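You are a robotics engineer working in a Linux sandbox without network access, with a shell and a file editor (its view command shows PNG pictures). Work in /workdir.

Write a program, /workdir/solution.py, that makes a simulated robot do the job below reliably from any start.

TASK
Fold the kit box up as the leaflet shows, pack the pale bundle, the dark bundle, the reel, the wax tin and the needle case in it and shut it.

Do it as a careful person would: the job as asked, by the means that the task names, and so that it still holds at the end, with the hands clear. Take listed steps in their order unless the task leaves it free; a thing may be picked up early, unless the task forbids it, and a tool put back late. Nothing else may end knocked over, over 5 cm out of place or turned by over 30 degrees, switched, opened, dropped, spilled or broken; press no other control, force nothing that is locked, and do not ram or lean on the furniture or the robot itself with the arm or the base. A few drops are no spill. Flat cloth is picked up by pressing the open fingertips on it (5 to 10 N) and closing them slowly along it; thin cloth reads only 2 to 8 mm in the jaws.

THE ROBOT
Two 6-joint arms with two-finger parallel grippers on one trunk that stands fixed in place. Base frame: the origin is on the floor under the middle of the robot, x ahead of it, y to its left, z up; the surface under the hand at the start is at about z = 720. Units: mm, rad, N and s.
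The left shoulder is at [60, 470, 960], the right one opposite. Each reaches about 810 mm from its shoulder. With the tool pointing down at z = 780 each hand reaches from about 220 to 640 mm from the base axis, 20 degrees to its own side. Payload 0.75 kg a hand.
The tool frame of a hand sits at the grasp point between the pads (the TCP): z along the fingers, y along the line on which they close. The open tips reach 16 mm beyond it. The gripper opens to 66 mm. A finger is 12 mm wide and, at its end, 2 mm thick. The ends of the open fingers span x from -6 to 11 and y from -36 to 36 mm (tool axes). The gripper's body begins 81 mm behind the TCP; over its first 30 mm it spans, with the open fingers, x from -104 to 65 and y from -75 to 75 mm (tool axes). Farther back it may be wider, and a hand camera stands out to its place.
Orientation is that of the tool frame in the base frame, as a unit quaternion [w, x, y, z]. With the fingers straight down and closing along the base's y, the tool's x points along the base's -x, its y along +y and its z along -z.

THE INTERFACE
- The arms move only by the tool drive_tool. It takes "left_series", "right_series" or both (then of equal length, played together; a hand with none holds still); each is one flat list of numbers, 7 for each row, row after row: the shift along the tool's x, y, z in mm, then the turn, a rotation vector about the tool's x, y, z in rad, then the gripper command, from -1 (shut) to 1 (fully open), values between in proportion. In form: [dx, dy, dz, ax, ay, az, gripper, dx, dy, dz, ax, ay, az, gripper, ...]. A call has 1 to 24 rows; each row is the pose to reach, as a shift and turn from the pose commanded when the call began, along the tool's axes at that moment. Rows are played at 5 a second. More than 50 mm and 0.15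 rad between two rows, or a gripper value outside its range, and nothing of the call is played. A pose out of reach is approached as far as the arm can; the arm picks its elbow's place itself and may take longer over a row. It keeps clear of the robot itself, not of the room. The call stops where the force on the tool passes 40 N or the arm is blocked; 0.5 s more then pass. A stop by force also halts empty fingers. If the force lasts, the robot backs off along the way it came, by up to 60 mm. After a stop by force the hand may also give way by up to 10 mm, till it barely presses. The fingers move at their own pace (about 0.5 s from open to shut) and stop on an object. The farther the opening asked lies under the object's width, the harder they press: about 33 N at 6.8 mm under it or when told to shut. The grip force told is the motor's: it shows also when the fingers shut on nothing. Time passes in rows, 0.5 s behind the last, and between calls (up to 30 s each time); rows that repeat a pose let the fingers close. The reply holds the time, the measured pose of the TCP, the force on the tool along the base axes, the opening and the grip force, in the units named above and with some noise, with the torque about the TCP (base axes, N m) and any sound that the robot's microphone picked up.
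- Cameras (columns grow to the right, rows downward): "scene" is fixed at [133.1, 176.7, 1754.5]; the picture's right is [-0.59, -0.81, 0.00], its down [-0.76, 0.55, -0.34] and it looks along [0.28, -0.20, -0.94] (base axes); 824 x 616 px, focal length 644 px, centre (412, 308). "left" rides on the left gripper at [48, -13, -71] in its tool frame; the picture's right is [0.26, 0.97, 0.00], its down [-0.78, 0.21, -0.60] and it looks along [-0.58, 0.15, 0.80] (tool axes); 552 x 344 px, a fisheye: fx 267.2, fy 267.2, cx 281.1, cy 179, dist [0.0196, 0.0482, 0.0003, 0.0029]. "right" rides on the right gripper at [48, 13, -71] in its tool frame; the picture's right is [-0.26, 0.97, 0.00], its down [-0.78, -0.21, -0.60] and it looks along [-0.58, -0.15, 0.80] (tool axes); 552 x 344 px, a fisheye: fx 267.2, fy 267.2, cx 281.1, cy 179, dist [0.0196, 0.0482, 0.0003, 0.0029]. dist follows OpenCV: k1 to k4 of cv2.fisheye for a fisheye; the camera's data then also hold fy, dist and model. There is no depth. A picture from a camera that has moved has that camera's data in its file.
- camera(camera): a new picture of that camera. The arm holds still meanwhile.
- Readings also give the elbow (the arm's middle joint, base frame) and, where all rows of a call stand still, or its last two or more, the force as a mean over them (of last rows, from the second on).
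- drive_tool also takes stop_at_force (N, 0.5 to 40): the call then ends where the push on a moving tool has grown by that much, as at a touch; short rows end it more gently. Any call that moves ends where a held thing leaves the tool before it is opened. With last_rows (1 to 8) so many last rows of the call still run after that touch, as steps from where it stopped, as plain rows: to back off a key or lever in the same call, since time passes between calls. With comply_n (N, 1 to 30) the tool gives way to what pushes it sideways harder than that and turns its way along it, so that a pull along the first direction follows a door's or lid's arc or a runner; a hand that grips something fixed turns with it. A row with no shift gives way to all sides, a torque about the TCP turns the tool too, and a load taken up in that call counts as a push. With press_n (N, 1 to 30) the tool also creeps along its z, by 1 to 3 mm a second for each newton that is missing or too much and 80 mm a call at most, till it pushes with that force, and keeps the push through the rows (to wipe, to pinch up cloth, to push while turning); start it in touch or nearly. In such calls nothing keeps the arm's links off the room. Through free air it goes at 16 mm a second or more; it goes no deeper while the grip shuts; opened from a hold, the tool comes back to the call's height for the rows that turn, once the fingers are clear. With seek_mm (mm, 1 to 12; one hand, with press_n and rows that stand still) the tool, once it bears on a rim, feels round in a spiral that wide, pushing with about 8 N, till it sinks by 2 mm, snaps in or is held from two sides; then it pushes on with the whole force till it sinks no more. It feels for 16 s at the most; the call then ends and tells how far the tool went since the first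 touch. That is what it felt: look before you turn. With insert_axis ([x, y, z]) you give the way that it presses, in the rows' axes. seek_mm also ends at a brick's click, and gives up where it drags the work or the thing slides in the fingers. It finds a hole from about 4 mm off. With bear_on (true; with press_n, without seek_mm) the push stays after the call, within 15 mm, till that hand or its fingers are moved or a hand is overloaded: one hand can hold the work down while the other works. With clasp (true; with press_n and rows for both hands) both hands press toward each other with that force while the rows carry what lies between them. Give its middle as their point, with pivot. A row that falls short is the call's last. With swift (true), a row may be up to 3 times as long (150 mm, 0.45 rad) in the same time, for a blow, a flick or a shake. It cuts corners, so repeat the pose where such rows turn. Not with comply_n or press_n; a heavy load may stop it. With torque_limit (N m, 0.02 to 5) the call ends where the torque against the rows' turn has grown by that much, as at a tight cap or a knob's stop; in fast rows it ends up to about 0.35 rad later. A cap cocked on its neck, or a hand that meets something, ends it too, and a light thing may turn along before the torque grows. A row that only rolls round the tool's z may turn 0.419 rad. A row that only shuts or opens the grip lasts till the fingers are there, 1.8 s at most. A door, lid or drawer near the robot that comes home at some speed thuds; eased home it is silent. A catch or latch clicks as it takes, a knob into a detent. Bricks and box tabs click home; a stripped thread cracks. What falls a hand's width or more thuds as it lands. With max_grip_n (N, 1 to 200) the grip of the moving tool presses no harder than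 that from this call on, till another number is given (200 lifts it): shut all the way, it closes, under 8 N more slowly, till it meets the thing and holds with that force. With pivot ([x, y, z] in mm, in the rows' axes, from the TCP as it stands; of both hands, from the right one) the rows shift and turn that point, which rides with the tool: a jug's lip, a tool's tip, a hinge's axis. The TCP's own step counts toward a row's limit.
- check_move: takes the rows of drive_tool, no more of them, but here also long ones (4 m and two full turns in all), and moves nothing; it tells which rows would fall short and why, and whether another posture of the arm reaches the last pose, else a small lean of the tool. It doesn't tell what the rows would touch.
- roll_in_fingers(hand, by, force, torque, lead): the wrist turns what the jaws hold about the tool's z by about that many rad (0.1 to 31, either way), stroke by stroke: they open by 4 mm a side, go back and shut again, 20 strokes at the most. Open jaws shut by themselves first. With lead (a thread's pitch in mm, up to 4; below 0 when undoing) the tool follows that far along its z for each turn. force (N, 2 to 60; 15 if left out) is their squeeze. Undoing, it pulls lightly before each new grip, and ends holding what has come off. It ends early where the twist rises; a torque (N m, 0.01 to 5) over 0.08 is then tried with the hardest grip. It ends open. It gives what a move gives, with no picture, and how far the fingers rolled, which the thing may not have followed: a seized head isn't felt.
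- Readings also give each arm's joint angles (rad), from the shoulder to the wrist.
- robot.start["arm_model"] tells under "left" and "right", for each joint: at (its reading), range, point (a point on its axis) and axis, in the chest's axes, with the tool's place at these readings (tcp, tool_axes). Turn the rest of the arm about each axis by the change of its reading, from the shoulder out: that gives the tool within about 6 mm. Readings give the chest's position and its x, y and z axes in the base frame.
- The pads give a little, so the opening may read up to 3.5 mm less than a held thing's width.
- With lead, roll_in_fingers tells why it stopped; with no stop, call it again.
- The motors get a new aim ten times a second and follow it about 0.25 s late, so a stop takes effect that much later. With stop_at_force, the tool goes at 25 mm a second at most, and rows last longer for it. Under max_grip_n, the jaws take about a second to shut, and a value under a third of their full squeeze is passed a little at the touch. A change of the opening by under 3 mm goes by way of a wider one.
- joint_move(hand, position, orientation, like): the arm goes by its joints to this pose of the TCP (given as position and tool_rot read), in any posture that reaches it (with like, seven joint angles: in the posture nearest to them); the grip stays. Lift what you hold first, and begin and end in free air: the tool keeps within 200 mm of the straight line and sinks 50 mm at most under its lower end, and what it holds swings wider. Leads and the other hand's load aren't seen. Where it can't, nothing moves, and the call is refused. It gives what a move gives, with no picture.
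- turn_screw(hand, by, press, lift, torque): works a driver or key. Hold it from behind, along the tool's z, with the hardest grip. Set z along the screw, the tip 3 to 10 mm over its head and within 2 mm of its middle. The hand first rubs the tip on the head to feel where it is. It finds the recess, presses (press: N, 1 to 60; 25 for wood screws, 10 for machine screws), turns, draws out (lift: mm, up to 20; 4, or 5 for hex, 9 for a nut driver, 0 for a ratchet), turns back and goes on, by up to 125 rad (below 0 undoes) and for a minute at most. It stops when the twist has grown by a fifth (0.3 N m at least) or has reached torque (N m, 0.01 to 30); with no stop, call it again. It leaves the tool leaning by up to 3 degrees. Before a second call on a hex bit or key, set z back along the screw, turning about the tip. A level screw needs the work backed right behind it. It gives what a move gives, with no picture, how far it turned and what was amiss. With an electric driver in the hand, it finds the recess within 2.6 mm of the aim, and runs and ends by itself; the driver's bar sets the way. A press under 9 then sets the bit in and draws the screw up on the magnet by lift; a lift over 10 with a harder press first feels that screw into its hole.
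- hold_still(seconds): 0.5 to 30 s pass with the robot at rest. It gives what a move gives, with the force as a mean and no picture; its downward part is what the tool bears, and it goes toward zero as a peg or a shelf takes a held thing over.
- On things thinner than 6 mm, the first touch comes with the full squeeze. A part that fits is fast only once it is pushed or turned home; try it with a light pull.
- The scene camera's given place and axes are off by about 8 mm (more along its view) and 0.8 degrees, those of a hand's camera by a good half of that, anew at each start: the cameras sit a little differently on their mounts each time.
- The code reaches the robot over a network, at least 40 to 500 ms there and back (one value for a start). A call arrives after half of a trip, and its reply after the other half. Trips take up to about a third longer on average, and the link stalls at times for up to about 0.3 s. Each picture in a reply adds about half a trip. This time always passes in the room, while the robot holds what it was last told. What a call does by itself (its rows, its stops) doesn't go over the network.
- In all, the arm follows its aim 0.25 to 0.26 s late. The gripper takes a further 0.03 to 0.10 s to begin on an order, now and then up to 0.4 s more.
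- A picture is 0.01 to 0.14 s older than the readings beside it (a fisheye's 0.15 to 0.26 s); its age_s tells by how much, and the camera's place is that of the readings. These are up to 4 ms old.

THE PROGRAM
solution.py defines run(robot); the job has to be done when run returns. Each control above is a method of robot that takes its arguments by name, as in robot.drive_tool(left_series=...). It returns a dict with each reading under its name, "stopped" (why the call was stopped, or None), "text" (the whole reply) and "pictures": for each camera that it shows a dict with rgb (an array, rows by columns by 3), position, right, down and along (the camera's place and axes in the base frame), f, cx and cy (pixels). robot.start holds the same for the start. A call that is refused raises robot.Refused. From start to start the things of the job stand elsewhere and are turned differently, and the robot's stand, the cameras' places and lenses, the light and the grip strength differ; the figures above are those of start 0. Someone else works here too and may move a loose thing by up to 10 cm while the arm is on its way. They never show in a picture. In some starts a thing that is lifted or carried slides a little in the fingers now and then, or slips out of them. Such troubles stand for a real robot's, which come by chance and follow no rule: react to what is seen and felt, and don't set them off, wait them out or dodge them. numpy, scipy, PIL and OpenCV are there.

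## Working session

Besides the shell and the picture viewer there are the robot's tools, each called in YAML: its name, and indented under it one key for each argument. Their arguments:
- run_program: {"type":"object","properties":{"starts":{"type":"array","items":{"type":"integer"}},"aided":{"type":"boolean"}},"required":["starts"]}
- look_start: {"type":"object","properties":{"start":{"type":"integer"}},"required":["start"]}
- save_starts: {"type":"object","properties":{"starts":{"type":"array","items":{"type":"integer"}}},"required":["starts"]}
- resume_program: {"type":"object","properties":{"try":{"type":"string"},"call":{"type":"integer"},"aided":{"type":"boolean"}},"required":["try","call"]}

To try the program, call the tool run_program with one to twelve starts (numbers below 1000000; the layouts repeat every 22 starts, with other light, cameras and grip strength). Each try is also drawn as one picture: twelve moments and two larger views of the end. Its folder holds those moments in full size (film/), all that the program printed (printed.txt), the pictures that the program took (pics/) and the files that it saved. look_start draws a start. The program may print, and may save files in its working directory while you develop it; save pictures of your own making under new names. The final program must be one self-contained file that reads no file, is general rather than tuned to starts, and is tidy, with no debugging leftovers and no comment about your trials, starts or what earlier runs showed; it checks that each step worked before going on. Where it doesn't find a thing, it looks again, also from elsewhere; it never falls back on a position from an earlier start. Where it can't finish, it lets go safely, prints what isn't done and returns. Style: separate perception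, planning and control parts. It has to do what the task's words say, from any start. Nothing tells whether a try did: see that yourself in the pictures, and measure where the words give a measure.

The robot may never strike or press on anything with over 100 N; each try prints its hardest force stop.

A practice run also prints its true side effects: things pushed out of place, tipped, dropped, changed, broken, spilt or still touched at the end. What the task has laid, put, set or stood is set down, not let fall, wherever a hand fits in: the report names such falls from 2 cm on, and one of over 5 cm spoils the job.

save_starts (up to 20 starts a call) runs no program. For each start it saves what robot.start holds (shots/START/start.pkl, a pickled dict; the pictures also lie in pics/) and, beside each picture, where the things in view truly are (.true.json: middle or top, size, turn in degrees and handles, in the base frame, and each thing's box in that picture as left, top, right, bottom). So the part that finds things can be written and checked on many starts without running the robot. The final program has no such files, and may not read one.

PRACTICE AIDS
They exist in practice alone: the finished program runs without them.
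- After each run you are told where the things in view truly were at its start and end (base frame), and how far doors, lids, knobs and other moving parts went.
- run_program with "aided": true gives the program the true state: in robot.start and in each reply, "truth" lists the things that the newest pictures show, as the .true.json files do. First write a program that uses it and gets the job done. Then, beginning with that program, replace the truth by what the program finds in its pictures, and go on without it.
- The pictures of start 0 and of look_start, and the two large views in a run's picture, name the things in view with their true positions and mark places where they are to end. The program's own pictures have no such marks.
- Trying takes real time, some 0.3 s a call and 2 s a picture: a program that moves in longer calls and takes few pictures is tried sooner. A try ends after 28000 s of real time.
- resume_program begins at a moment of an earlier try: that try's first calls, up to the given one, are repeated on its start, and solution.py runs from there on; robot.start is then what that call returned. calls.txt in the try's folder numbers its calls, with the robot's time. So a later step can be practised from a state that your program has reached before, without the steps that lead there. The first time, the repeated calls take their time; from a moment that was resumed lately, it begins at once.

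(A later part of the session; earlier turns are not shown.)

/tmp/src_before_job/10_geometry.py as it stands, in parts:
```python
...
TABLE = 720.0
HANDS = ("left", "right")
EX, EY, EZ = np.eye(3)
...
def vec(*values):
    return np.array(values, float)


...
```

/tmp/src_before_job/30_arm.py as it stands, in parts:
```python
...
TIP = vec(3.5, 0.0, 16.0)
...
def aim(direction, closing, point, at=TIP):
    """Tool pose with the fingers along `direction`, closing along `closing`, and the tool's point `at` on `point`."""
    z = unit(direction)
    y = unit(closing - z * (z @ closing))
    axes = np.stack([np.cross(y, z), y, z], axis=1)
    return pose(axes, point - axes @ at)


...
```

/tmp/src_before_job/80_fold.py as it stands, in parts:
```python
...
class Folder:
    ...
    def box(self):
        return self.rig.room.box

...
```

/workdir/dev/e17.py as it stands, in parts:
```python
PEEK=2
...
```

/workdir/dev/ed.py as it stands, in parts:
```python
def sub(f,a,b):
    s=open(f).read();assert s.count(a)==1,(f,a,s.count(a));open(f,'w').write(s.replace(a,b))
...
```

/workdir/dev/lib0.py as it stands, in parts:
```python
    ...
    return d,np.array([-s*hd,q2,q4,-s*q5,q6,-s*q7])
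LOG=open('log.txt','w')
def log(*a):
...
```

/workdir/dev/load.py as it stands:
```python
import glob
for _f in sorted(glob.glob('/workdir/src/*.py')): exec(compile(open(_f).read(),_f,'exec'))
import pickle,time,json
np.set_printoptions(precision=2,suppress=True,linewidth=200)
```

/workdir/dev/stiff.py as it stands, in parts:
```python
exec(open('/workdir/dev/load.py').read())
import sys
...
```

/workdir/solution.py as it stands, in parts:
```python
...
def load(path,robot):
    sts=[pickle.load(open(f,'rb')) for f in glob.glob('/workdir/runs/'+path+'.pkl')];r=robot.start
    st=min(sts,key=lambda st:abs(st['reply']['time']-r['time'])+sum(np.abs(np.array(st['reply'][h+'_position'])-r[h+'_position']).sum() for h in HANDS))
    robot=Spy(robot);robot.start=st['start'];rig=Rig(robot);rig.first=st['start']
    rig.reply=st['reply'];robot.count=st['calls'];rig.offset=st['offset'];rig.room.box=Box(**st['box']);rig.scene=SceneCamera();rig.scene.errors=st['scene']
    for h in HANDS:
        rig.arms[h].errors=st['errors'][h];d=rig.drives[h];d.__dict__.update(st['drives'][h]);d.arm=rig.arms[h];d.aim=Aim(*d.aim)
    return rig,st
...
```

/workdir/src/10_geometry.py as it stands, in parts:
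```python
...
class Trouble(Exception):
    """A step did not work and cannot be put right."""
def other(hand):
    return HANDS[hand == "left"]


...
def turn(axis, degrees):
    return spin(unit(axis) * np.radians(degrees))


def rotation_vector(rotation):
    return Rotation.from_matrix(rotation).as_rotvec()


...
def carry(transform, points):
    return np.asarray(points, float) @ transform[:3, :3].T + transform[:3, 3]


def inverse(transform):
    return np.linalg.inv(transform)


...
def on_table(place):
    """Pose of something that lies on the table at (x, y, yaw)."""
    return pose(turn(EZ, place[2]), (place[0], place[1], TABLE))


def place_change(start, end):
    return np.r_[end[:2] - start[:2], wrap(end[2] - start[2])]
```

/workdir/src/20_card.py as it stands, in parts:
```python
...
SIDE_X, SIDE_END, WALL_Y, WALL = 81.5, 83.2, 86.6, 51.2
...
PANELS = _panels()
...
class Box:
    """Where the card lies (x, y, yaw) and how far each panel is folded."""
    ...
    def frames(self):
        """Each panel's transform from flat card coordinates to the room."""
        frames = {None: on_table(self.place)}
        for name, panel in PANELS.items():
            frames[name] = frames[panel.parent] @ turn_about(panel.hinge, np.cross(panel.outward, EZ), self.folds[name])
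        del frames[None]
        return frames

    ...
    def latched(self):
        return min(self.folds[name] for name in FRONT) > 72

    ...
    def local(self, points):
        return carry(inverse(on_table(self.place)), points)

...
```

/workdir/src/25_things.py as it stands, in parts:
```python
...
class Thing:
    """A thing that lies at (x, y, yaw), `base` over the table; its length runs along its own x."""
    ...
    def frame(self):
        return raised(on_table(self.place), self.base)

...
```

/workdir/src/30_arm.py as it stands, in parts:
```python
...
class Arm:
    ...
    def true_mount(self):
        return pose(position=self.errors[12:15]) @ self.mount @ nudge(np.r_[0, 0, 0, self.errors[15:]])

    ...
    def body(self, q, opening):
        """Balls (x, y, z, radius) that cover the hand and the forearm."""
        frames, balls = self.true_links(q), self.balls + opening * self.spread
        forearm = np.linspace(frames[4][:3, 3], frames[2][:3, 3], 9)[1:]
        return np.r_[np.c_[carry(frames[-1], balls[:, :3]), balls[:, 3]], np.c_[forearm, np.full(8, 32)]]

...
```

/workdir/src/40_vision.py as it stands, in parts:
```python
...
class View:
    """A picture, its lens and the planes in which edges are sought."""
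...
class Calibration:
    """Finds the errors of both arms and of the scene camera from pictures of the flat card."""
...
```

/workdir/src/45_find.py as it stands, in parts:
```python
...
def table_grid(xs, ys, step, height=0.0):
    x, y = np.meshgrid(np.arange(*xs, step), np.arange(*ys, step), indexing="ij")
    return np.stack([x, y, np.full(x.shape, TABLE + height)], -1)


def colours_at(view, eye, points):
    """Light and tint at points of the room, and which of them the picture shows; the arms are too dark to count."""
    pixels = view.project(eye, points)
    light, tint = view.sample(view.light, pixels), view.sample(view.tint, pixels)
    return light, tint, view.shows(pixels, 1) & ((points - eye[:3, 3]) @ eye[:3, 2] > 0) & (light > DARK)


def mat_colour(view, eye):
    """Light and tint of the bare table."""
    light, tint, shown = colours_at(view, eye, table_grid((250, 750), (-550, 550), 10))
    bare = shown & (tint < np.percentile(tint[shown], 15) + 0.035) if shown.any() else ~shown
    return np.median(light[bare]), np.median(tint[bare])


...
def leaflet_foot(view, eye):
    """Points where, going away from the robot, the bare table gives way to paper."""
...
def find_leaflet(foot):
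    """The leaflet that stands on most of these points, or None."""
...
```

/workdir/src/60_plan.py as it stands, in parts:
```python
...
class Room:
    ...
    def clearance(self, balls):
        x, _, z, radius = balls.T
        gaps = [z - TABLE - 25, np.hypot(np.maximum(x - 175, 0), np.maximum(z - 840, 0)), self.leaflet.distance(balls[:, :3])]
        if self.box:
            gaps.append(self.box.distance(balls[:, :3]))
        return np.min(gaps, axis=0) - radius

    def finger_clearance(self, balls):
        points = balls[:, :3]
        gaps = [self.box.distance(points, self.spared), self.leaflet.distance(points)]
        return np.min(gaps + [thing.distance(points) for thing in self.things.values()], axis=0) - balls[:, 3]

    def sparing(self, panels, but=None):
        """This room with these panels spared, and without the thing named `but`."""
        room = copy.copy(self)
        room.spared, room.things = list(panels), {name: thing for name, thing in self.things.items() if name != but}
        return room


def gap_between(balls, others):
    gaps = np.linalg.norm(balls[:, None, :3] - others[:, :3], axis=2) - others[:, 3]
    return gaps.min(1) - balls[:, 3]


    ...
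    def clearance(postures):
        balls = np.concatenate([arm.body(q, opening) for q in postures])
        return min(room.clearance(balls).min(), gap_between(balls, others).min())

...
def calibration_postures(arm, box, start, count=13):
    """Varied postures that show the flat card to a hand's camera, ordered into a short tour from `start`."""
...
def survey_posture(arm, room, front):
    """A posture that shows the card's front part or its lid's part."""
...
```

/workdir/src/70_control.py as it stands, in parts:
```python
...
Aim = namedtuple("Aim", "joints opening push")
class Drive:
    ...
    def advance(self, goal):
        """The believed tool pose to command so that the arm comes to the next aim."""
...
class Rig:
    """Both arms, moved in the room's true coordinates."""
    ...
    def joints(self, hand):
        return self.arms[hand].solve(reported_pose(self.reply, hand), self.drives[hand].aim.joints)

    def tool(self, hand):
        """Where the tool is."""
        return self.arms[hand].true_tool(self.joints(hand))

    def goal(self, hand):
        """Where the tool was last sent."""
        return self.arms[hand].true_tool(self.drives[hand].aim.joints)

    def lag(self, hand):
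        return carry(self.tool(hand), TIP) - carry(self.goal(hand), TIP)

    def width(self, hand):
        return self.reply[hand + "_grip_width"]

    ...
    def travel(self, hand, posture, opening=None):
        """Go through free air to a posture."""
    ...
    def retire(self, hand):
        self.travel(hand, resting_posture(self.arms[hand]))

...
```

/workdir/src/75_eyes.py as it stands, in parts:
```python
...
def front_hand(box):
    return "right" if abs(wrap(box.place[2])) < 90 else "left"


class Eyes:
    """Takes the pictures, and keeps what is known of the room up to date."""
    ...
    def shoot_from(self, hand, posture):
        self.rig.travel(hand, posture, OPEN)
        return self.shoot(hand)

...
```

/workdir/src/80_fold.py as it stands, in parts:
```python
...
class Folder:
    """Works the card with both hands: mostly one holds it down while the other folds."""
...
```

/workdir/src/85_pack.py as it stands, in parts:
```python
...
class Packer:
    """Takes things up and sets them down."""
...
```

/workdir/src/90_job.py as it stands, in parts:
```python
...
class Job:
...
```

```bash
        style = self.team_up(hand, lambda style: roll_up_steps(style, box) + roll_down_steps(style, box, 40),
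                             self.on_card(other(hand), [0], [45]), FRONT + EARS[:2] + [("tab", s) for s in SIGNS])
        self.follow(hand, roll_up_steps(style, box), 3)
        radius = 39.5 + rig.lag(hand) @ box.way(0, sind(66), cosd(66))
        self.follow(hand, roll_down_steps(style, box, radius), 6)
        for step in roll_home_steps(style, box):
            self.stroke(hand, step, step)
        box.folds.update(dict.fromkeys(FRONT, 89.0))
        rig.accept(hand)
        self.stroke(hand, Step(shifted(rig.tool(hand), box.way(0, 8)), pace=3))
        self.let_go(hand)

    def seat_tabs(self):
        """Press on the ridge till the tabs click home."""
        rig, hand = self.rig, self.front_hand
        self.press(hand, easiest_step(rig.arms[hand], self.room, ridge_poses(self.box)), 12)
        for force in (18, 24):
            rig.move(hand, *[Step(rig.goal(hand), -force * EZ)] * 2)
        rig.rise(hand)
        rig.retire(hand)

    def lift_lid(self):
        """Crease the back wall, so that the lid stays off the table."""
        rig, hand = self.rig, self.lid_hand
        style = self.team_up(hand, lambda style: flap_steps(style, self.box), self.on_card(self.front_hand, [0], (-40, -20, 0)),
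                             ["flap"] + BACK + WINGS)
        over, around, grip, *steps = flap_steps(style, self.box)
        rig.move(hand, over, around, *[grip] * 4)
        self.follow(hand, steps, 3)
        self.box.folds.update(back=18.0, lid=1.0)
        self.stroke(hand, *steps[-2:-5:-1])
        self.stroke(hand, *[steps[-4]._replace(opening=50.0)] * 3)
        self.let_go(hand)

    def shut_lid(self):
        """One hand brings the lid over; the other holds the box, then guides the flap in behind the front wall."""
        rig, hand, holder, box = self.rig, self.lid_hand, self.front_hand, self.box
        arm, helper = rig.arms[hand], rig.arms[holder]

        def plan(style):
            return raising_steps(style, box) + [lid_step(style, box, (90, 80))]

        style = easiest(arm, self.room, plan, SHUTTING_STYLES)
        for _ in range(2):
            tuck = easiest_step(helper, self.room, tucking_poses(box), stroke_body(arm, plan(style)[-1:]))
            style = easiest(arm, self.room, plan, SHUTTING_STYLES, stroke_body(helper, [tuck]))
        hold = max(ridge_poses(box, 40), key=lambda step: np.trace(step.tool[:3, :3].T @ tuck.tool[:3, :3]))
        steps = raising_steps(style, box)
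        self.press(holder, hold, 18)
        rig.approach(hand, shifted(steps[0].tool, box.way(0, 50)), 0.0, 30, 0)
        rig.move(hand, *steps)
        rig.move(holder, Step(shifted(rig.tool(holder), box.way(0, -3, 6)), pace=6), Step(shifted(hold.tool, box.way(0, -45, 10))))
        rig.move(hand, lid_step(style, box, (90, 62)), lid_step(style, box, (90, 70)))
        self._tuck_flap(style, tuck.tool)
        for lid, force in ((85, 5), (90, 6), (90, 12)):
            rig.move(hand, *[lid_step(style, box, (90, lid), force)] * 2)
        box.folds.update(back=89.0, lid=92.0, flap=87.0)
        rig.move(hand, Step(raised(lid_step(style, box, (90, 90)).tool, 12), pace=4))
        rig.rise(hand, 70)
        rig.retire(hand)
        rig.retire(holder)

    def _tuck_flap(self, style, tuck):
        rig, hand, holder, box = self.rig, self.lid_hand, self.front_hand, self.box
        rig.move(holder, Step(shifted(tuck, box.way(0, -42, 4))))
        rig.settle(holder)
        extra = 0.0
        for gap, force in ((24, 1), (16, 2), (8, 3), (0, 4), (0, 4)):
            rig.play({hand: rig.line(hand, lid_step(style, box, (90, 70), 1.5 + force)),
                      holder: rig.line(holder, Step(shifted(tuck, box.way(0, -gap, 4)), box.way(0, force + extra), pace=5))})
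            extra = np.clip(extra - 0.15 * rig.lag(holder) @ box.way(0, 1), 0, 3)
        rig.move(holder, Step(tuck, box.way(0, 4 + extra / 2, -10), pace=3))
        for lid in (75, 80):
            rig.move(hand, lid_step(style, box, (90, lid), 5))
        rig.move(holder, Step(shifted(rig.tool(holder), box.way(0, -6, 5)), pace=5), Step(shifted(rig.tool(holder), box.way(0, -70, 30))))
E
cat > src/85_pack.py <<'E'
# ======================================================================================
# Control: moving the things
# ======================================================================================

class Packer:
    """Takes things up and sets them down."""

    def __init__(self, rig, eyes):
        self.rig, self.eyes, self.room = rig, eyes, rig.room
        self.parked = set()

    def park(self, name):
        """Put a thing out of the way and within easy reach."""
        hand = hand_for(self.room.things[name])
        self.move(hand, name, lambda thing: parking_places(self.rig.arms[hand], self.room, thing, self.eyes.is_bare))
        self.parked.add(name)

    def pack(self, name):
        """Put a thing in the box; one that is awkward to reach is first brought nearer."""
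        thing = self.room.things[name]
        hand = hand_for(thing)
        if name not in self.parked and plan_transfer(self.rig.arms[hand], self.room, thing, packing_places(self.room, thing)).ease < -2:
            self.park(name)
        self.parked.discard(name)
        self.move(hand, name, lambda thing: packing_places(self.room, thing))

    def move(self, hand, name, goals):
        rig = self.rig
        transfer = self._come_over(hand, name, goals)
        take, put = transfer.start.frame() @ transfer.hold, transfer.goal.frame() @ transfer.hold
        steps = carrying_steps(rig.arms[hand], self.room, transfer)
        rig.move(hand, Step(backed(take, 34), opening=min(transfer.width + 24, OPEN), pace=16))
        rig.settle(hand)
        rig.move(hand, Step(take, pace=8))
        rig.settle(hand, 1.5)
        del self.room.things[name]
        rig.move(hand, *[Step(take, opening=0.0)] * 5)
        self._check_grip(hand, transfer)
        rig.move(hand, Step(raised(take, 8), pace=8), *steps, Step(raised(put, 32), pace=10))
        self._check_grip(hand, transfer)
        rig.settle(hand)
        rig.move(hand, Step(raised(put, 6), pace=7), Step(put, -3 * EZ, pace=3))
        rig.move(hand, *[Step(put, opening=transfer.width + 6)] * 4)
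        self.room.things[name] = transfer.goal
        rig.move(hand, Step(raised(put, 30), pace=8), Step(raised(put, 62)), Step(raised(backed(put, 40), 62), opening=OPEN))
        self.eyes.inspect(hand, name)
        rig.retire(hand)

    def _come_over(self, hand, name, goals):
        """Hover over a thing till it is seen where it was expected; gives the plan for moving it."""
        rig, arm = self.rig, self.rig.arms[hand]
        for _ in range(4):
            thing = self.room.things[name]
            transfer = plan_transfer(arm, self.room, thing, goals(thing))
            if transfer.ease < -25:
                raise Setback(f"the {name} is out of reach")
            rig.travel(hand, arm.joints_for(backed(transfer.start.frame() @ transfer.hold, 75)), OPEN)
            self.eyes.inspect(hand, name)
            seen = self.room.things[name]
            moved = np.r_[seen.place[:2] - thing.place[:2], 0 if seen.round else wrap(seen.place[2] - thing.place[2], 180)]
            if abs(moved).max() < 12:
                start = Thing(name, transfer.start.place + moved, seen.base)
                return transfer._replace(start=start, change=transfer.change - moved)
        raise Setback(f"the {name} does not stay in one place")

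    def _check_grip(self, hand, transfer):
        if not -6 < self.rig.width(hand) - transfer.width < 4:
            raise Setback(f"the {transfer.start.name} is not in the jaws")
E
cat > src/90_job.py <<'E'
# ======================================================================================
# The job: look, do the first step that is not done, and look again
# ======================================================================================

Task = namedtuple("Task", "name act panels tries", defaults=((), 4))


class Job:
    def __init__(self, robot):
        self.rig = Rig(robot)
        self.room, self.eyes = self.rig.room, Eyes(self.rig)
        self.packer, self.folder = Packer(self.rig, self.eyes), None
        self.tries = Counter()

    def run(self):
        while task := next(self.open_tasks(), None):
            if self.tries[task.name] >= task.tries:
                raise Trouble(task.name)
            self.tries[task.name] += 1
            self.attempt(task.name, task.act)
            if task.panels and not any(self.attempt("look at the card", self.eyes.survey, task.panels) for _ in range(3)):
                raise Trouble("find the card again")

    def attempt(self, name, act, *arguments):
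        try:
            act(*arguments)
            return True
        except Setback as setback:
            print(f"Setback ({name}): {setback}")
            self.withdraw()
            return False

    def withdraw(self):
        for _ in range(4):
            try:
                return self.rig.withdraw()
            except Setback:
                continue
        raise Trouble("take the hands away")

    def prepare(self):
        for hand in HANDS:
            self.rig.retire(hand)
        self.eyes.calibrate()
        self.folder = Folder(self.rig, self.eyes)

    def open_tasks(self):
        """What is still to do, in order; only the first of these is ever taken up."""
        if not self.folder:
            yield Task("find the flat card", self.prepare, tries=3)
        if missing := [name for name in KINDS if name not in self.room.things]:
            yield Task(f"find the {missing[0]}", self.eyes.search, tries=6)
        box, folder = self.room.box, self.folder
        if not box.latched():
            yield from self.make_room(work_places(box)[0])
            yield from self.fold_walls()
        if self.rig.clicks < 2 and self.tries["seat the tabs"] < 2:
            yield Task("seat the tabs", folder.seat_tabs, FRONT)
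        if box.folds["back"] < 10:
            yield from self.make_room(work_places(box)[1])
            yield from self.fold_lid()
        for name, thing in ((name, self.room.things[name]) for name in KINDS):
            if not is_packed(box, thing):
                yield Task(f"pack the {name}", lambda: self.packer.pack(name), tries=6)
        if box.folds["back"] < 80 or box.folds["back"] + box.folds["lid"] < 175 or box.folds["flap"] < 75:
            yield Task("shut the lid", folder.shut_lid, BACK + ["flap"])

    def make_room(self, place):
        box = self.room.box
        for name, thing in self.room.things.items():
            if spare_room(box, thing.footprint()).min() < 0:
                yield Task(f"put the {name} aside", lambda: self.packer.park(name))
        change = place_change(box.place, place)
        if np.linalg.norm(change[:2]) > 25 or abs(change[2]) > 8:
            yield Task("bring the card within reach", lambda: self.folder.drag(place), ["floor"], 8)

    def fold_walls(self):
        folds, folder = self.room.box.folds, self.folder
        for side in SIDES:
            ears = [ear for ear in EARS if PANELS[ear].parent == side]
            if folds[side] < 83 and max(folds[ear] for ear in ears) < 40:
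                yield Task(f"fold side {side[1]:+}", lambda: folder.fold_side(side), [side] + ears)
        for ear in EARS:
            if folds[ear] < 75:
                yield Task(f"fold {ear[0]} {ear[1]:+}", lambda: folder.fold_ear(ear), [ear])
        if folds["front"] < 30:
            yield Task("raise the front wall", folder.raise_front, FRONT)
        yield Task("roll the front wall over", folder.roll_over, FRONT)

    def fold_lid(self):
        folds, folder = self.room.box.folds, self.folder
        for wing in WINGS:
            if folds[wing] < 84:
                yield Task(f"fold wing {wing[1]:+}", lambda: folder.fold_wing(wing), [wing])
        if folds["flap"] < 40:
            yield Task("fold the flap", folder.fold_flap, ["flap"])
        yield Task("raise the back wall", folder.lift_lid, BACK)


def run(robot):
    job = Job(robot)
    try:
        job.run()
        print("The box is folded, packed and shut.")
    except Trouble as trouble:
        print(f"Not done: could not {trouble}; the steps after that are left undone.")
E
python3 -c "exec(open('dev/load.py').read())"
```

```text
def sub(f,a,b):
    s=open(f).read();assert s.count(a)==1,(f,a,s.count(a));open(f,'w').write(s.replace(a,b))
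def between(f,a,b,new):
    s=open(f).read();i=s.index(a);j=s.index(b,i+1) if b else len(s);open(f,'w').write(s[:i]+new+s[j:])
```

```bash
cd /workdir; mkdir -p dev/old; cp dev/x.py dev/dry.py dev/off.py dev/old/; mv dev/e[0-9]*.py dev/old/
python3 - <<'E'
exec(open('dev/ed.py').read())
sub('src/90_job.py','if box.folds["back"] < 10:','if box.folds["back"] < 10 or not self.tries["raise the back wall"]:')
E
cat > dev/x.py <<'E'
# ---- experiment helpers ----
import pickle, time, os, glob, sys, traceback
np.set_printoptions(precision=1,suppress=True,linewidth=200)
LOG=open('log.txt','w')
def log(*a):
    print(*a,file=LOG);LOG.flush()
FLAT={'left back ear':(-107.1,111.8),'back wall':(0,112.2),'left side':(-107.2,0),'front wall':(0,-112.2),'wall top':(0,-141.2),'inner wall':(0,-169.6),'right front ear':(107.1,-112.3),'left lid wing':(-96.9,222.7),'lid':(0,219.3),'left front ear':(-107.1,-112.3),'right back ear':(107.1,111.8),'right lid wing':(96.9,222.7),'lid flap':(0,321.6),'right side':(107.2,0),'':(0,0)}
NAMES={'left side':('side',-1),'right side':('side',1),'front wall':'front','wall top':'ridge','inner wall':'inner','back wall':'back','lid':'lid','lid flap':'flap','left front ear':('front ear',-1),'right front ear':('front ear',1),'left back ear':('back ear',-1),'right back ear':('back ear',1),'left lid wing':('wing',-1),'right lid wing':('wing',1),'':'floor'}
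def truthfolds(T):
    F={NAMES[n[8:]]:t['now'] for n,t in T.items() if n.startswith('kit box') and 'now' in t}
    if 'back' not in F and 'kit box lid' in T and 'kit box' in T:
        p=Box((*T['kit box']['centre'][:2],T['kit box']['yaw'])).local(T['kit box lid']['pivot']);F['back']=float(np.degrees(np.arctan2(p[2]-1,p[1]-WALL_Y)))
    return F
def truthbox(T,old=None):
    "Box from a truth dict (true frame); folds not listed are kept from old"
    folds=dict(old.folds) if old else {};new=truthfolds(T);folds.update(new)
    F=Box((0,0,0),folds).frames();a=[];b=[];seen=set(new)|{'floor'}
    for n,t in T.items():
        if n.startswith('kit box') and n[8:] in FLAT:
            p=k=NAMES[n[8:]];ok=True
            while p: ok&=p in seen or abs(folds.get(p,0))<1;p=PANELS[p].parent
            if ok: a.append(carry(F[k],vec(*FLAT[n[8:]],1.25))[:2]);b.append(t['centre'][:2])
    if len(a)<4: return Box(vec(*T['kit box']['centre'][:2],T['kit box']['yaw']),folds) if 'kit box' in T else Box((np.nan,)*3,folds)
    a=np.array(a);b=np.array(b);a0=a-a.mean(0);b0=b-b.mean(0)
    y=np.degrees(np.arctan2((a0[:,0]*b0[:,1]-a0[:,1]*b0[:,0]).sum(),(a0*b0).sum()))
    return Box(np.r_[b.mean(0)-turn(EZ,y)[:2,:2]@a.mean(0),y],folds)
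def short(k): return k if isinstance(k,str) else ''.join(w[0] for w in k[0].split())+'LR'[k[1]>0]
def folds(b,only=None): return ' '.join(f'{short(k)}={v:.0f}' for k,v in b.folds.items() if (abs(v)>1.5 if only is None else abs(v-only.folds[k])>2))
class D: offset=np.eye(4);true=None;job=None;VISION=();PEEK=();n=0
def tocal(p): return np.r_[carry(D.offset,vec(*p[:2],0))[:2],p[2]+np.degrees(rotation_vector(D.offset[:3,:3])[2])]
def union(shots): return {t['name']:t for v,_ in shots for t in v.truth}
def truththing(T,n):
    t=T[n];return Thing(n,tocal((*t['centre'][:2],t['yaw']+(90 if 'bundle' in n else 0))),max(0.,t['foot_top_z'][0]-TABLE))
class Spy:
    def __init__(s,r): s.r=r;s.count=0;s.start=r.start;s.Refused=r.Refused
    def __getattr__(s,n):
        f=getattr(s.r,n)
        def g(**k):
            s.count+=1
            try: s.last=r=f(**k)
            except s.Refused as e: log('   !! refused',s.count,n,str(e)[:200]);raise
            odd=[l for l in r['text'].split('\n') if l and not l.startswith(('stops so far','time','left_','right_','chest','left joints','right joints'))]
            if odd and n!='camera': log('   !!',s.count,n,str(odd)[:200])
            return r
        return g
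_look=Rig.look
def look(s,c):
    v=_look(s,c);v.truth=s.robot.last.get('truth',[]);v.number=s.robot.count;return v
Rig.look=look
def record(kind,eyes,shots,what,**more):
    r=eyes.room
    with open('looks.pkl','ab') as f: pickle.dump(dict(kind=kind,what=what,shots=[(v.number,v.camera,e) for v,e in shots],box=(r.box.place.copy(),dict(r.box.folds)),things={n:(t.place.copy(),t.base) for n,t in r.things.items()},T=union(shots),offset=D.offset,task=D.task,mounts={h:a.true_mount() for h,a in eyes.rig.arms.items()},**more),f)
_calibrate=Eyes.calibrate
def calibrate(s):
    _calibrate(s);T=union([s.shoot('scene')])
    if 'kit box' in T: t=truthbox(T);D.offset=on_table(s.room.box.place)@inverse(on_table(t.place));D.true=Box(s.room.box.place);log('cal',s.room.box.place,t.place)
    log('leaflet',s.room.leaflet.frame[:2,3],round(s.room.leaflet.width))
Eyes.calibrate=calibrate
_finish=Calibration.finish
def finish(s):
    g=_finish(s);log('good',[int(v) for v in g.values()],*[c.errors for c in s.cameras.values()]);return g
Calibration.finish=finish
_see={n:getattr(Eyes,n,None) for n in('see_card','see_things','see_thing')}
def see_card(s,shots,panels,*a):
    T=union(shots);box=s.room.box;t=None
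    if T:
        t=truthbox(T,Box(box.place,{**D.true.folds,**{p:box.folds[p] for p in panels}}));t.place=box.place.copy() if np.isnan(t.place[0]) else tocal(t.place);D.true=t
    record('card',s,shots,panels,true=t and (t.place,t.folds));old=Box(box.place,box.folds)
    if 'card' in D.VISION: _see['see_card'](s,shots,panels,*a)
    else: box.place[:]=t.place;box.folds.update(t.folds)
    log('##' if len(shots)>1 else '  glance','t=%d'%s.rig.reply['time'],'#%d'%s.rig.robot.count,box.place,folds(box) if len(shots)>1 else folds(box,old),*(['| TRUE',place_change(box.place,t.place),folds(t,box)] if t and 'card' in D.VISION else []))
def tell_things(s,T,names):
    for n in names:
        t=s.room.things.get(n);u=truththing(T,n) if n in T else None
        log('  thing',n,t and t.place,t and t.base,*(['| TRUE',place_change(t.place,u.place) if t else u.place] if u and 'things' in D.VISION else []),*(['tilt',T[n]['tilt']] if u and T[n]['tilt'] else []),*(['local',s.room.box.local(vec(*t.place[:2],0))[:2]] if t and t.base else []))
def see_things(s,shots):
    T=union(shots);record('things',s,shots,None)
    if 'things' in D.VISION: _see['see_things'](s,shots)
    else: s.room.things.update({n:truththing(T,n) for n in KINDS if n in T})
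    tell_things(s,T,KINDS)
def see_thing(s,shot,n):
    T=union([shot]);record('thing',s,[shot],n)
    if 'things' in D.VISION: ok=_see['see_thing'](s,shot,n)
    elif ok:=n in T: s.room.things[n]=truththing(T,n)
    tell_things(s,T,[n]);return ok
Eyes.see_card,Eyes.see_things,Eyes.see_thing=see_card,see_things,see_thing
def callers():
    f=sys._getframe(2);out=[]
    while f: out.append(f.f_code.co_name);f=f.f_back
    return out
_play=Rig.play
def play(s,aims,**o):
    _play(s,aims,**o);c=callers()
    if set(c)&{'travel','settle','look','rise','approach'} or not s.room.box: return
    tag=next(n for n in c if n not in('move','stroke','follow') or n=='move' and c.count('move')==1 and c[0]!='move') if c.count('move')<2 else 'carry'
    if 'pack' in c or 'park' in c: tag='carry'
    h=next(iter(aims)) if tag!='_tuck_flap' else list(aims)[-1];F=on_table(s.room.box.place);o=other(h);end=''
    if tag in D.PEEK:
        T={t['name']:t for k in(HANDS if tag in('shut_lid','_tuck_flap') else (h,)) for t in s.robot.camera(camera=k).get('truth',[])};b=s.room.box
        end=' '.join(f'{short(k)}={v:.0f}' for k,v in truthfolds(T).items() if abs(v-b.folds[k])>2)
        if k:=T.get('kit box'):
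            d=place_change(b.place,tocal((*k['centre'][:2],k['yaw'])));end+=(f" tilt {k['tilt']}" if k['tilt'] else '')+(f' moved {d}' if abs(d).max()>3 else '')
    log(f'    {tag[:10]:10s}',h[0],carry(inverse(F),carry(s.tool(h),TIP)),'lag',s.lag(h)@F[:3,:3],'F',(np.array(s.reply[h+'_ft_force'])@F[:3,:3]).round().astype(int),'w',s.width(h),*(['| H',s.lag(o)@F[:3,:3]] if s.drives[o].aim.push[2]<-1 else []),'#%d'%s.robot.count,end)
Rig.play=play
_team=Folder.team_up
def team_up(s,h,*a):
    st=_team(s,h,*a);t=s.rig.goal(other(h));log('   ',h,st,'holder lean',np.degrees(np.arccos(-t[2,2])).round(),s.box.local(carry(t,TIP)));return st
Folder.team_up=team_up
_over=Packer._come_over
def come_over(s,h,n,g):
    t=_over(s,h,n,g);log('   ',h,'ease %.0f'%t.ease,'lean %.0f'%np.degrees(np.arccos(-t.hold[2,2])),'width',t.width,t.start.place,'->',t.goal.place);return t
Packer._come_over=come_over
def save(job):
    rig=job.rig;r=rig.room;D.n+=1
    st=dict(errors={c:a.errors for c,a in job.eyes.cameras.items()},drives={h:{**d.__dict__,'arm':None,'aim':tuple(d.aim)} for h,d in rig.drives.items()},
        reply={k:v for k,v in rig.reply.items() if k not in('pictures','truth')},start={k:v for k,v in D.first.items() if k!='truth'},calls=rig.robot.count,offset=D.offset,box=r.box and r.box.__dict__,true=D.true and D.true.__dict__,
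        things={n:(t.place,t.base) for n,t in r.things.items()},leaflet=r.leaflet.__dict__,tries=dict(job.tries),clicks=rig.clicks,parked=job.packer.parked,ready=bool(job.folder),
        overviews={c:[(v.camera,{**v.lens},e) for v,e in s] for c,s in job.eyes.overviews.items()} if job.eyes.overviews.get('scene') is not getattr(D,'saved',None) else None)
    D.saved=job.eyes.overviews.get('scene')
    st['start']['pictures']={c:{**p,'rgb':None} for c,p in st['start']['pictures'].items()}
    pickle.dump(st,open('st_%04d.pkl'%rig.robot.count,'wb'))
def restore(st,robot,folder):
    robot=Spy(robot);D.first=robot.start=st['start'];job=Job(robot);rig=job.rig;r=rig.room
    rig.reply=st['reply'];robot.count=st['calls'];D.offset=st['offset'];r.box=Box(**st['box']);D.true=st['true'] and Box(**st['true']);r.leaflet.__dict__.update(st['leaflet'])
    r.things.update({n:Thing(n,*v) for n,v in st['things'].items()});job.tries.update(st['tries']);rig.clicks=st['clicks'];job.packer.parked=st['parked'];job.folder=Folder(rig,job.eyes)
    for c,a in job.eyes.cameras.items(): a.errors=st['errors'][c]
    for h in HANDS: d=rig.drives[h];d.__dict__.update(st['drives'][h]);d.arm=rig.arms[h];d.aim=Aim(*d.aim)
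    for f in sorted(glob.glob(folder+'/st_*.pkl')):
        if int(f[-8:-4])<=st['calls'] and (o:=pickle.load(open(f,'rb'))['overviews']): job.eyes.overviews={c:[(View(k,p),e) for k,p,e in s] for c,s in o.items()}
    return job
def resume(robot,path):
    f=glob.glob('/workdir/runs/'+path+'.pkl')[0];st=pickle.load(open(f,'rb'));log('resumed',f,st['reply']['time'],robot.start['time']);job=restore(st,robot,os.path.dirname(f))
    job.tries[st['task'] if 'task' in st else max(st['tries'],key=list(st['tries']).index)]-=1;return job
_attempt=Job.attempt
def attempt(s,name,act,*a):
    if not a: D.task=name;save(s);log('==',name,s.tries[name],'t=%d'%s.rig.reply['time'],'#%d'%s.rig.robot.count)
    if name==getattr(D,'STOP',None): raise Trouble('stop')
    return _attempt(s,name,act,*a)
Job.attempt=attempt
_print=print
def print(*a,**k):
    _print(*a,**k)
    if not k and LOG is not sys.stdout: log('>>',*a)
def go(job):
    try: job.run();log('DONE t=%d'%job.rig.reply['time'])
    except Trouble as t: log('TROUBLE',t)
    except Exception: log('CRASH',traceback.format_exc())
def fresh(robot): D.first=robot.start;return Job(Spy(robot))
E
cat > dev/e20.py <<'E'
def run(robot):
    D.PEEK=('roll_over','shut_lid','_tuck_flap','fold_ear','lift_lid')
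    go(fresh(robot))
E
cat > dev/off.py <<'E'
exec(open('/workdir/dev/load.py').read())
exec(open('/workdir/dev/x.py').read().replace("open('log.txt','w')","sys.stdout"))
def picture(f):
    p=json.load(open(f[:-3]+'json'));p['rgb']=cv2.imread(f)[...,::-1].copy();return p
def view_of(f): return View(f[:-4].split('_')[-1],picture(f))
def truth_of(s): return {t['name']:t for f in glob.glob(f'/workdir/shots/{s}/pics/*.true.json') for t in json.load(open(f))['things']}
def looks(run):
    out=[]
    with open(run+'/looks.pkl','rb') as f:
        while True:
            try: out.append(pickle.load(f))
            except EOFError: return out
E
cat > dev/dry.py <<'E'
# dry run: python3 dev/dry.py LAYOUT... ; follows the aims exactly and reports margins
exec(open('/workdir/dev/off.py').read())
V='-v' in sys.argv;W={};rows=[0,0]
def play(self,aims,**o):
    n=max(map(len,aims.values()));rows[0]+=n;rows[1]+=1;c=callers()
    for k in range(n):
        for h,s in aims.items(): d=self.drives[h];d.command=d.advance(s[min(k,len(s)-1)])
        if k%2 and k<n-1: continue
        for h in aims:
            b=self.body(h);a=self.arms[h];q=self.drives[h].aim.joints;m=np.minimum(q-a.LOW,a.HIGH-q)
            for key,v in (('m'+h[0],(round(float(m.min()),2),int(m.argmin()))),('hands',round(gap_between(b,self.body(other(h))).min())),('room'+h[0],round(self.room.clearance(b[36:]).min()))):
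                W[key]=min(W.get(key,v),v)
            if 'travel' in c and self.room.box: v=round(self.room.sparing(PANELS).finger_clearance(b[:36]).min());W['trav']=min(W.get('trav',v),v)
Rig.play=play;Rig.joints=lambda s,h:s.drives[h].aim.joints;Rig.anchor=lambda s,h:None
Packer._check_grip=lambda *a:None
def shoot(s,c): return (c,None)
Eyes.shoot=shoot;save=lambda j:None
def calibrate(s):
    s.room.box=truthbox(T);s.room.leaflet=find_leaflet(leaflet_foot(scene,scene.reported))
    if '-c' in sys.argv:
      for h,arm in s.rig.arms.items():
        s.shoot_from(h,survey_posture(arm,s.room,h==front_hand(s.room.box)))
        for q in calibration_postures(arm,s.room.box,s.rig.joints(h)): s.rig.travel(h,q)
        s.rig.retire(h)
Eyes.calibrate=calibrate
def see_card(s,shots,p):
    if len(shots)==1: s.room.box.folds[p[0]]=16
    elif p[0][0]=='side': s.room.box.folds.update(dict.fromkeys(p[1:],-25))
    elif p[0]=='front' and s.room.box.latched(): s.rig.clicks+=1
Eyes.see_card=see_card
Eyes.see_things=lambda s,sh:s.room.things.update({n:truththing(T,n) for n in KINDS if n not in s.room.things})
Eyes.see_thing=lambda *a:True
def is_bare(s,spots,radius):
    offsets=table_grid((-radius,radius),(-radius,radius),7,-TABLE).reshape(-1,3);P=spots[:,None]+offsets[np.linalg.norm(offsets,axis=1)<radius]
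    l,t,sh=colours_at(scene,scene.reported,P);ml,mt=mat_colour(scene,scene.reported)
    return (~sh|(abs(t-mt)<.05)&(l<1.35*ml)).all(1)
Eyes.is_bare=is_bare
def attempt(s,name,act,*a):
    t0=time.time();r=_attempt(s,name,act,*a)
    bad=min(W.get('ml',(1,))[0],W.get('mr',(1,))[0])<0 or W.get('hands',99)<42 or min(W.get('rooml',99),W.get('roomr',99))<0 or W.get('trav',99)<8
    if V or bad: _print(f'{name:26s}',W,'t=%d'%(rows[0]*.2+rows[1]*.75),'cpu %.0f'%(time.time()-t0),'BAD'*bad)
    W.clear();return r
Job.attempt=attempt
if not V: Folder.team_up=_team
for s in [int(a) for a in sys.argv[1:] if a[0]!='-']:
    class R: count=0;Refused=Exception;hold_still=lambda **k:None
    R.start=pickle.load(open(f'/workdir/shots/{s}/start.pkl','rb'));T=truth_of(s);scene=View('scene',R.start['pictures']['scene'])
    job=Job(R);rows[:]=0,0;_print('--- layout',s)
    for d in job.rig.drives.values(): d.command=d.advance(d.aim);d.known=True
    go(job);_print('t=%d'%(rows[0]*.2+rows[1]*.75))
E
time python3 dev/dry.py 13 -v -c
```

```text
--- layout 13
find the flat card         {'ml': (0.2, 4), 'hands': 185, 'rooml': 37, 'mr': (0.22, 4), 'roomr': 62, 'trav': 51} t=112 cpu 3 
find the pale bundle       {'ml': (0.35, 4), 'hands': 473, 'rooml': 199, 'trav': 200, 'mr': (0.7, 4), 'roomr': 199} t=138 cpu 1 
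bring the card within reach {'mr': (0.28, 4), 'hands': 145, 'roomr': 43, 'trav': 70, 'ml': (0.42, 4), 'rooml': 63} t=163 cpu 1 
look at the card           {'ml': (0.21, 4), 'hands': 337, 'rooml': 199, 'trav': 190, 'mr': (0.69, 4), 'roomr': 199} t=177 cpu 1 
    right Style(lean=-10, flip=1) holder lean 34.0 [45.  45.   4.9]
fold side -1               {'ml': (0.27, 1), 'hands': 49, 'rooml': 24, 'trav': 54, 'mr': (0.37, 1), 'roomr': 26} t=223 cpu 7 
look at the card           {'ml': (0.23, 4), 'hands': 336, 'rooml': 199, 'trav': 167, 'mr': (0.33, 4), 'roomr': 199} t=239 cpu 1 
    right Style(lean=40, flip=-1) holder lean 22.0 [-20.   45.    2.9]
fold side +1               {'ml': (0.35, 1), 'hands': 57, 'rooml': 32, 'trav': 52, 'mr': (0.05, 1), 'roomr': 9} t=286 cpu 7 
look at the card           {'ml': (0.85, 1), 'hands': 333, 'rooml': 199, 'trav': 158, 'mr': (0.51, 4), 'roomr': 194} t=302 cpu 1 
    right Style(lean=15, flip=-1) holder lean 40.0 [-81.6  24.4   5.3]
fold front ear -1          {'ml': (0.2, 4), 'hands': 42, 'rooml': -2, 'trav': 28, 'mr': (0.29, 4), 'roomr': 32} t=342 cpu 3 BAD
look at the card           {'ml': (0.85, 1), 'hands': 395, 'rooml': 199, 'trav': 170, 'mr': (0.73, 1), 'roomr': 199} t=359 cpu 1 
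    right Style(lean=-35, flip=1) holder lean 30.0 [81.6 23.9  4.6]
fold front ear +1          {'ml': (0.14, 1), 'hands': 66, 'rooml': 23, 'trav': 28, 'mr': (0.25, 1), 'roomr': 40} t=399 cpu 3 
look at the card           {'ml': (0.85, 1), 'hands': 395, 'rooml': 199, 'trav': 170, 'mr': (0.73, 1), 'roomr': 199} t=415 cpu 1 
    left Style(lean=-40, flip=-1) holder lean 15.0 [-81.5 -23.4   3.4]
fold back ear -1           {'mr': (0.37, 4), 'hands': 46, 'roomr': 38, 'trav': 28, 'ml': (0.26, 4), 'rooml': 26} t=455 cpu 4 
look at the card           {'ml': (0.85, 1), 'hands': 249, 'rooml': 199, 'trav': 171, 'mr': (0.28, 4), 'roomr': 199} t=470 cpu 1 
    left Style(lean=35, flip=-1) holder lean 30.0 [81.6 -9.9  4.6]
fold back ear +1           {'mr': (0.11, 1), 'hands': 52, 'roomr': 23, 'trav': 28, 'ml': (0.25, 1), 'rooml': 40} t=510 cpu 3 
look at the card           {'ml': (0.85, 1), 'hands': 261, 'rooml': 199, 'trav': 170, 'mr': (0.49, 4), 'roomr': 199} t=528 cpu 1 
    right Style(lean=0, flip=-1) holder lean 34.0 [-0.  25.   4.9]
raise the front wall       {'ml': (0.3, 1), 'hands': 52, 'rooml': 24, 'trav': 38, 'mr': (0.42, 1), 'roomr': 36} t=571 cpu 5 
look at the card           {'ml': (0.85, 1), 'hands': 253, 'rooml': 199, 'trav': 143, 'mr': (0.28, 4), 'roomr': 199} t=587 cpu 1 
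    right Style(lean=-5, flip=1) holder lean 22.0 [-0. 45.  4.]
roll the front wall over   {'ml': (0.33, 1), 'hands': 35, 'rooml': 40, 'trav': 31, 'mr': (0.31, 1), 'roomr': 18} t=629 cpu 4 BAD
look at the card           {'ml': (0.85, 1), 'hands': 208, 'rooml': 199, 'trav': 168, 'mr': (0.31, 4), 'roomr': 199} t=647 cpu 1 
seat the tabs              {'mr': (0.49, 1), 'hands': 273, 'roomr': 68, 'trav': 69} t=664 cpu 0 
look at the card           {'ml': (0.85, 1), 'hands': 208, 'rooml': 199, 'trav': 168, 'mr': (0.31, 4), 'roomr': 199} t=682 cpu 1 
bring the card within reach {'mr': (0.21, 4), 'hands': 90, 'roomr': 20, 'trav': 60, 'ml': (0.37, 4), 'rooml': 63} t=706 cpu 2 
look at the card           {'ml': (0.78, 1), 'hands': 285, 'rooml': 199, 'trav': 168, 'mr': (0.36, 4), 'roomr': 199} t=722 cpu 1 
    left Style(lean=35, flip=1) holder lean 44.0 [ 25.  190.    5.5]
fold wing -1               {'mr': (0.01, 1), 'hands': 33, 'roomr': 0, 'trav': 54, 'ml': (0.18, 4), 'rooml': 11} t=771 cpu 3 BAD
look at the card           {'ml': (0.79, 1), 'hands': 285, 'rooml': 199, 'trav': 167, 'mr': (0.36, 4), 'roomr': 199} t=786 cpu 1 
    left Style(lean=-25, flip=-1) holder lean 34.0 [-25.  190.    4.9]
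fold wing +1               {'mr': (0.1, 1), 'hands': 39, 'roomr': 20, 'trav': 54, 'ml': (0.26, 1), 'rooml': 35} t=835 cpu 5 BAD
look at the card           {'ml': (0.52, 4), 'hands': 285, 'rooml': 199, 'trav': 165, 'mr': (0.36, 4), 'roomr': 199} t=852 cpu 1 
    left Style(lean=15, flip=1) holder lean 34.0 [  0.  160.    4.9]
fold the flap              {'mr': (0.14, 1), 'hands': 56, 'roomr': 18, 'trav': 55, 'ml': (0.46, 1), 'rooml': 57} t=895 cpu 5 
look at the card           {'ml': (0.29, 4), 'hands': 285, 'rooml': 188, 'trav': 156, 'mr': (0.36, 4), 'roomr': 199} t=913 cpu 1 
    left Style(lean=-10, flip=1) holder lean 10.0 [  0. -20.   3.]
raise the back wall        {'mr': (0.4, 1), 'hands': 79, 'roomr': 35, 'trav': 48, 'ml': (0.09, 2), 'rooml': 37} t=949 cpu 8 
look at the card           {'ml': (0.26, 4), 'hands': 285, 'rooml': 166, 'trav': 116, 'mr': (0.36, 4), 'roomr': 199} t=962 cpu 1 
    left ease -1 lean 15 width 25 [573. 300.  17.] -> [438. -23. 270.]
pack the pale bundle       {'ml': (0.04, 1), 'hands': 228, 'rooml': 10, 'trav': 59} t=989 cpu 2 
    left ease 6 lean 15 width 25 [463. 393. -12.] -> [362. -23. 270.]
pack the dark bundle       {'ml': (0.1, 4), 'hands': 214, 'rooml': 25, 'trav': 59} t=1016 cpu 2 
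    right ease 11 lean 15 width 48 [ 625. -388.    0.] -> [433. -94. 315.]
pack the reel              {'mr': (0.24, 1), 'hands': 321, 'roomr': 48, 'trav': 58} t=1040 cpu 6 
    right ease 1 lean 15 width 46 [ 649. -262.    0.] -> [367. -94. 225.]
pack the wax tin           {'mr': (0.09, 1), 'hands': 306, 'roomr': 37, 'trav': 50} t=1069 cpu 5 
    right ease 2 lean 0 width 22 [ 340. -301. -179.] -> [400. -38. 270.]
pack the needle case       {'mr': (0.18, 1), 'hands': 234, 'roomr': 56, 'trav': 69} t=1093 cpu 1 
shut the lid               {'mr': (0.43, 4), 'hands': 70, 'roomr': 46, 'trav': 37, 'ml': (0.25, 1), 'rooml': 23} t=1145 cpu 2 
look at the card           {'ml': (0.43, 2), 'hands': 209, 'rooml': 179, 'trav': 166, 'mr': (0.36, 4), 'roomr': 199} t=1166 cpu 0 
DONE t=0
t=1166
real	1m38.016s
user	1m37.865s
sys	0m0.101s
```

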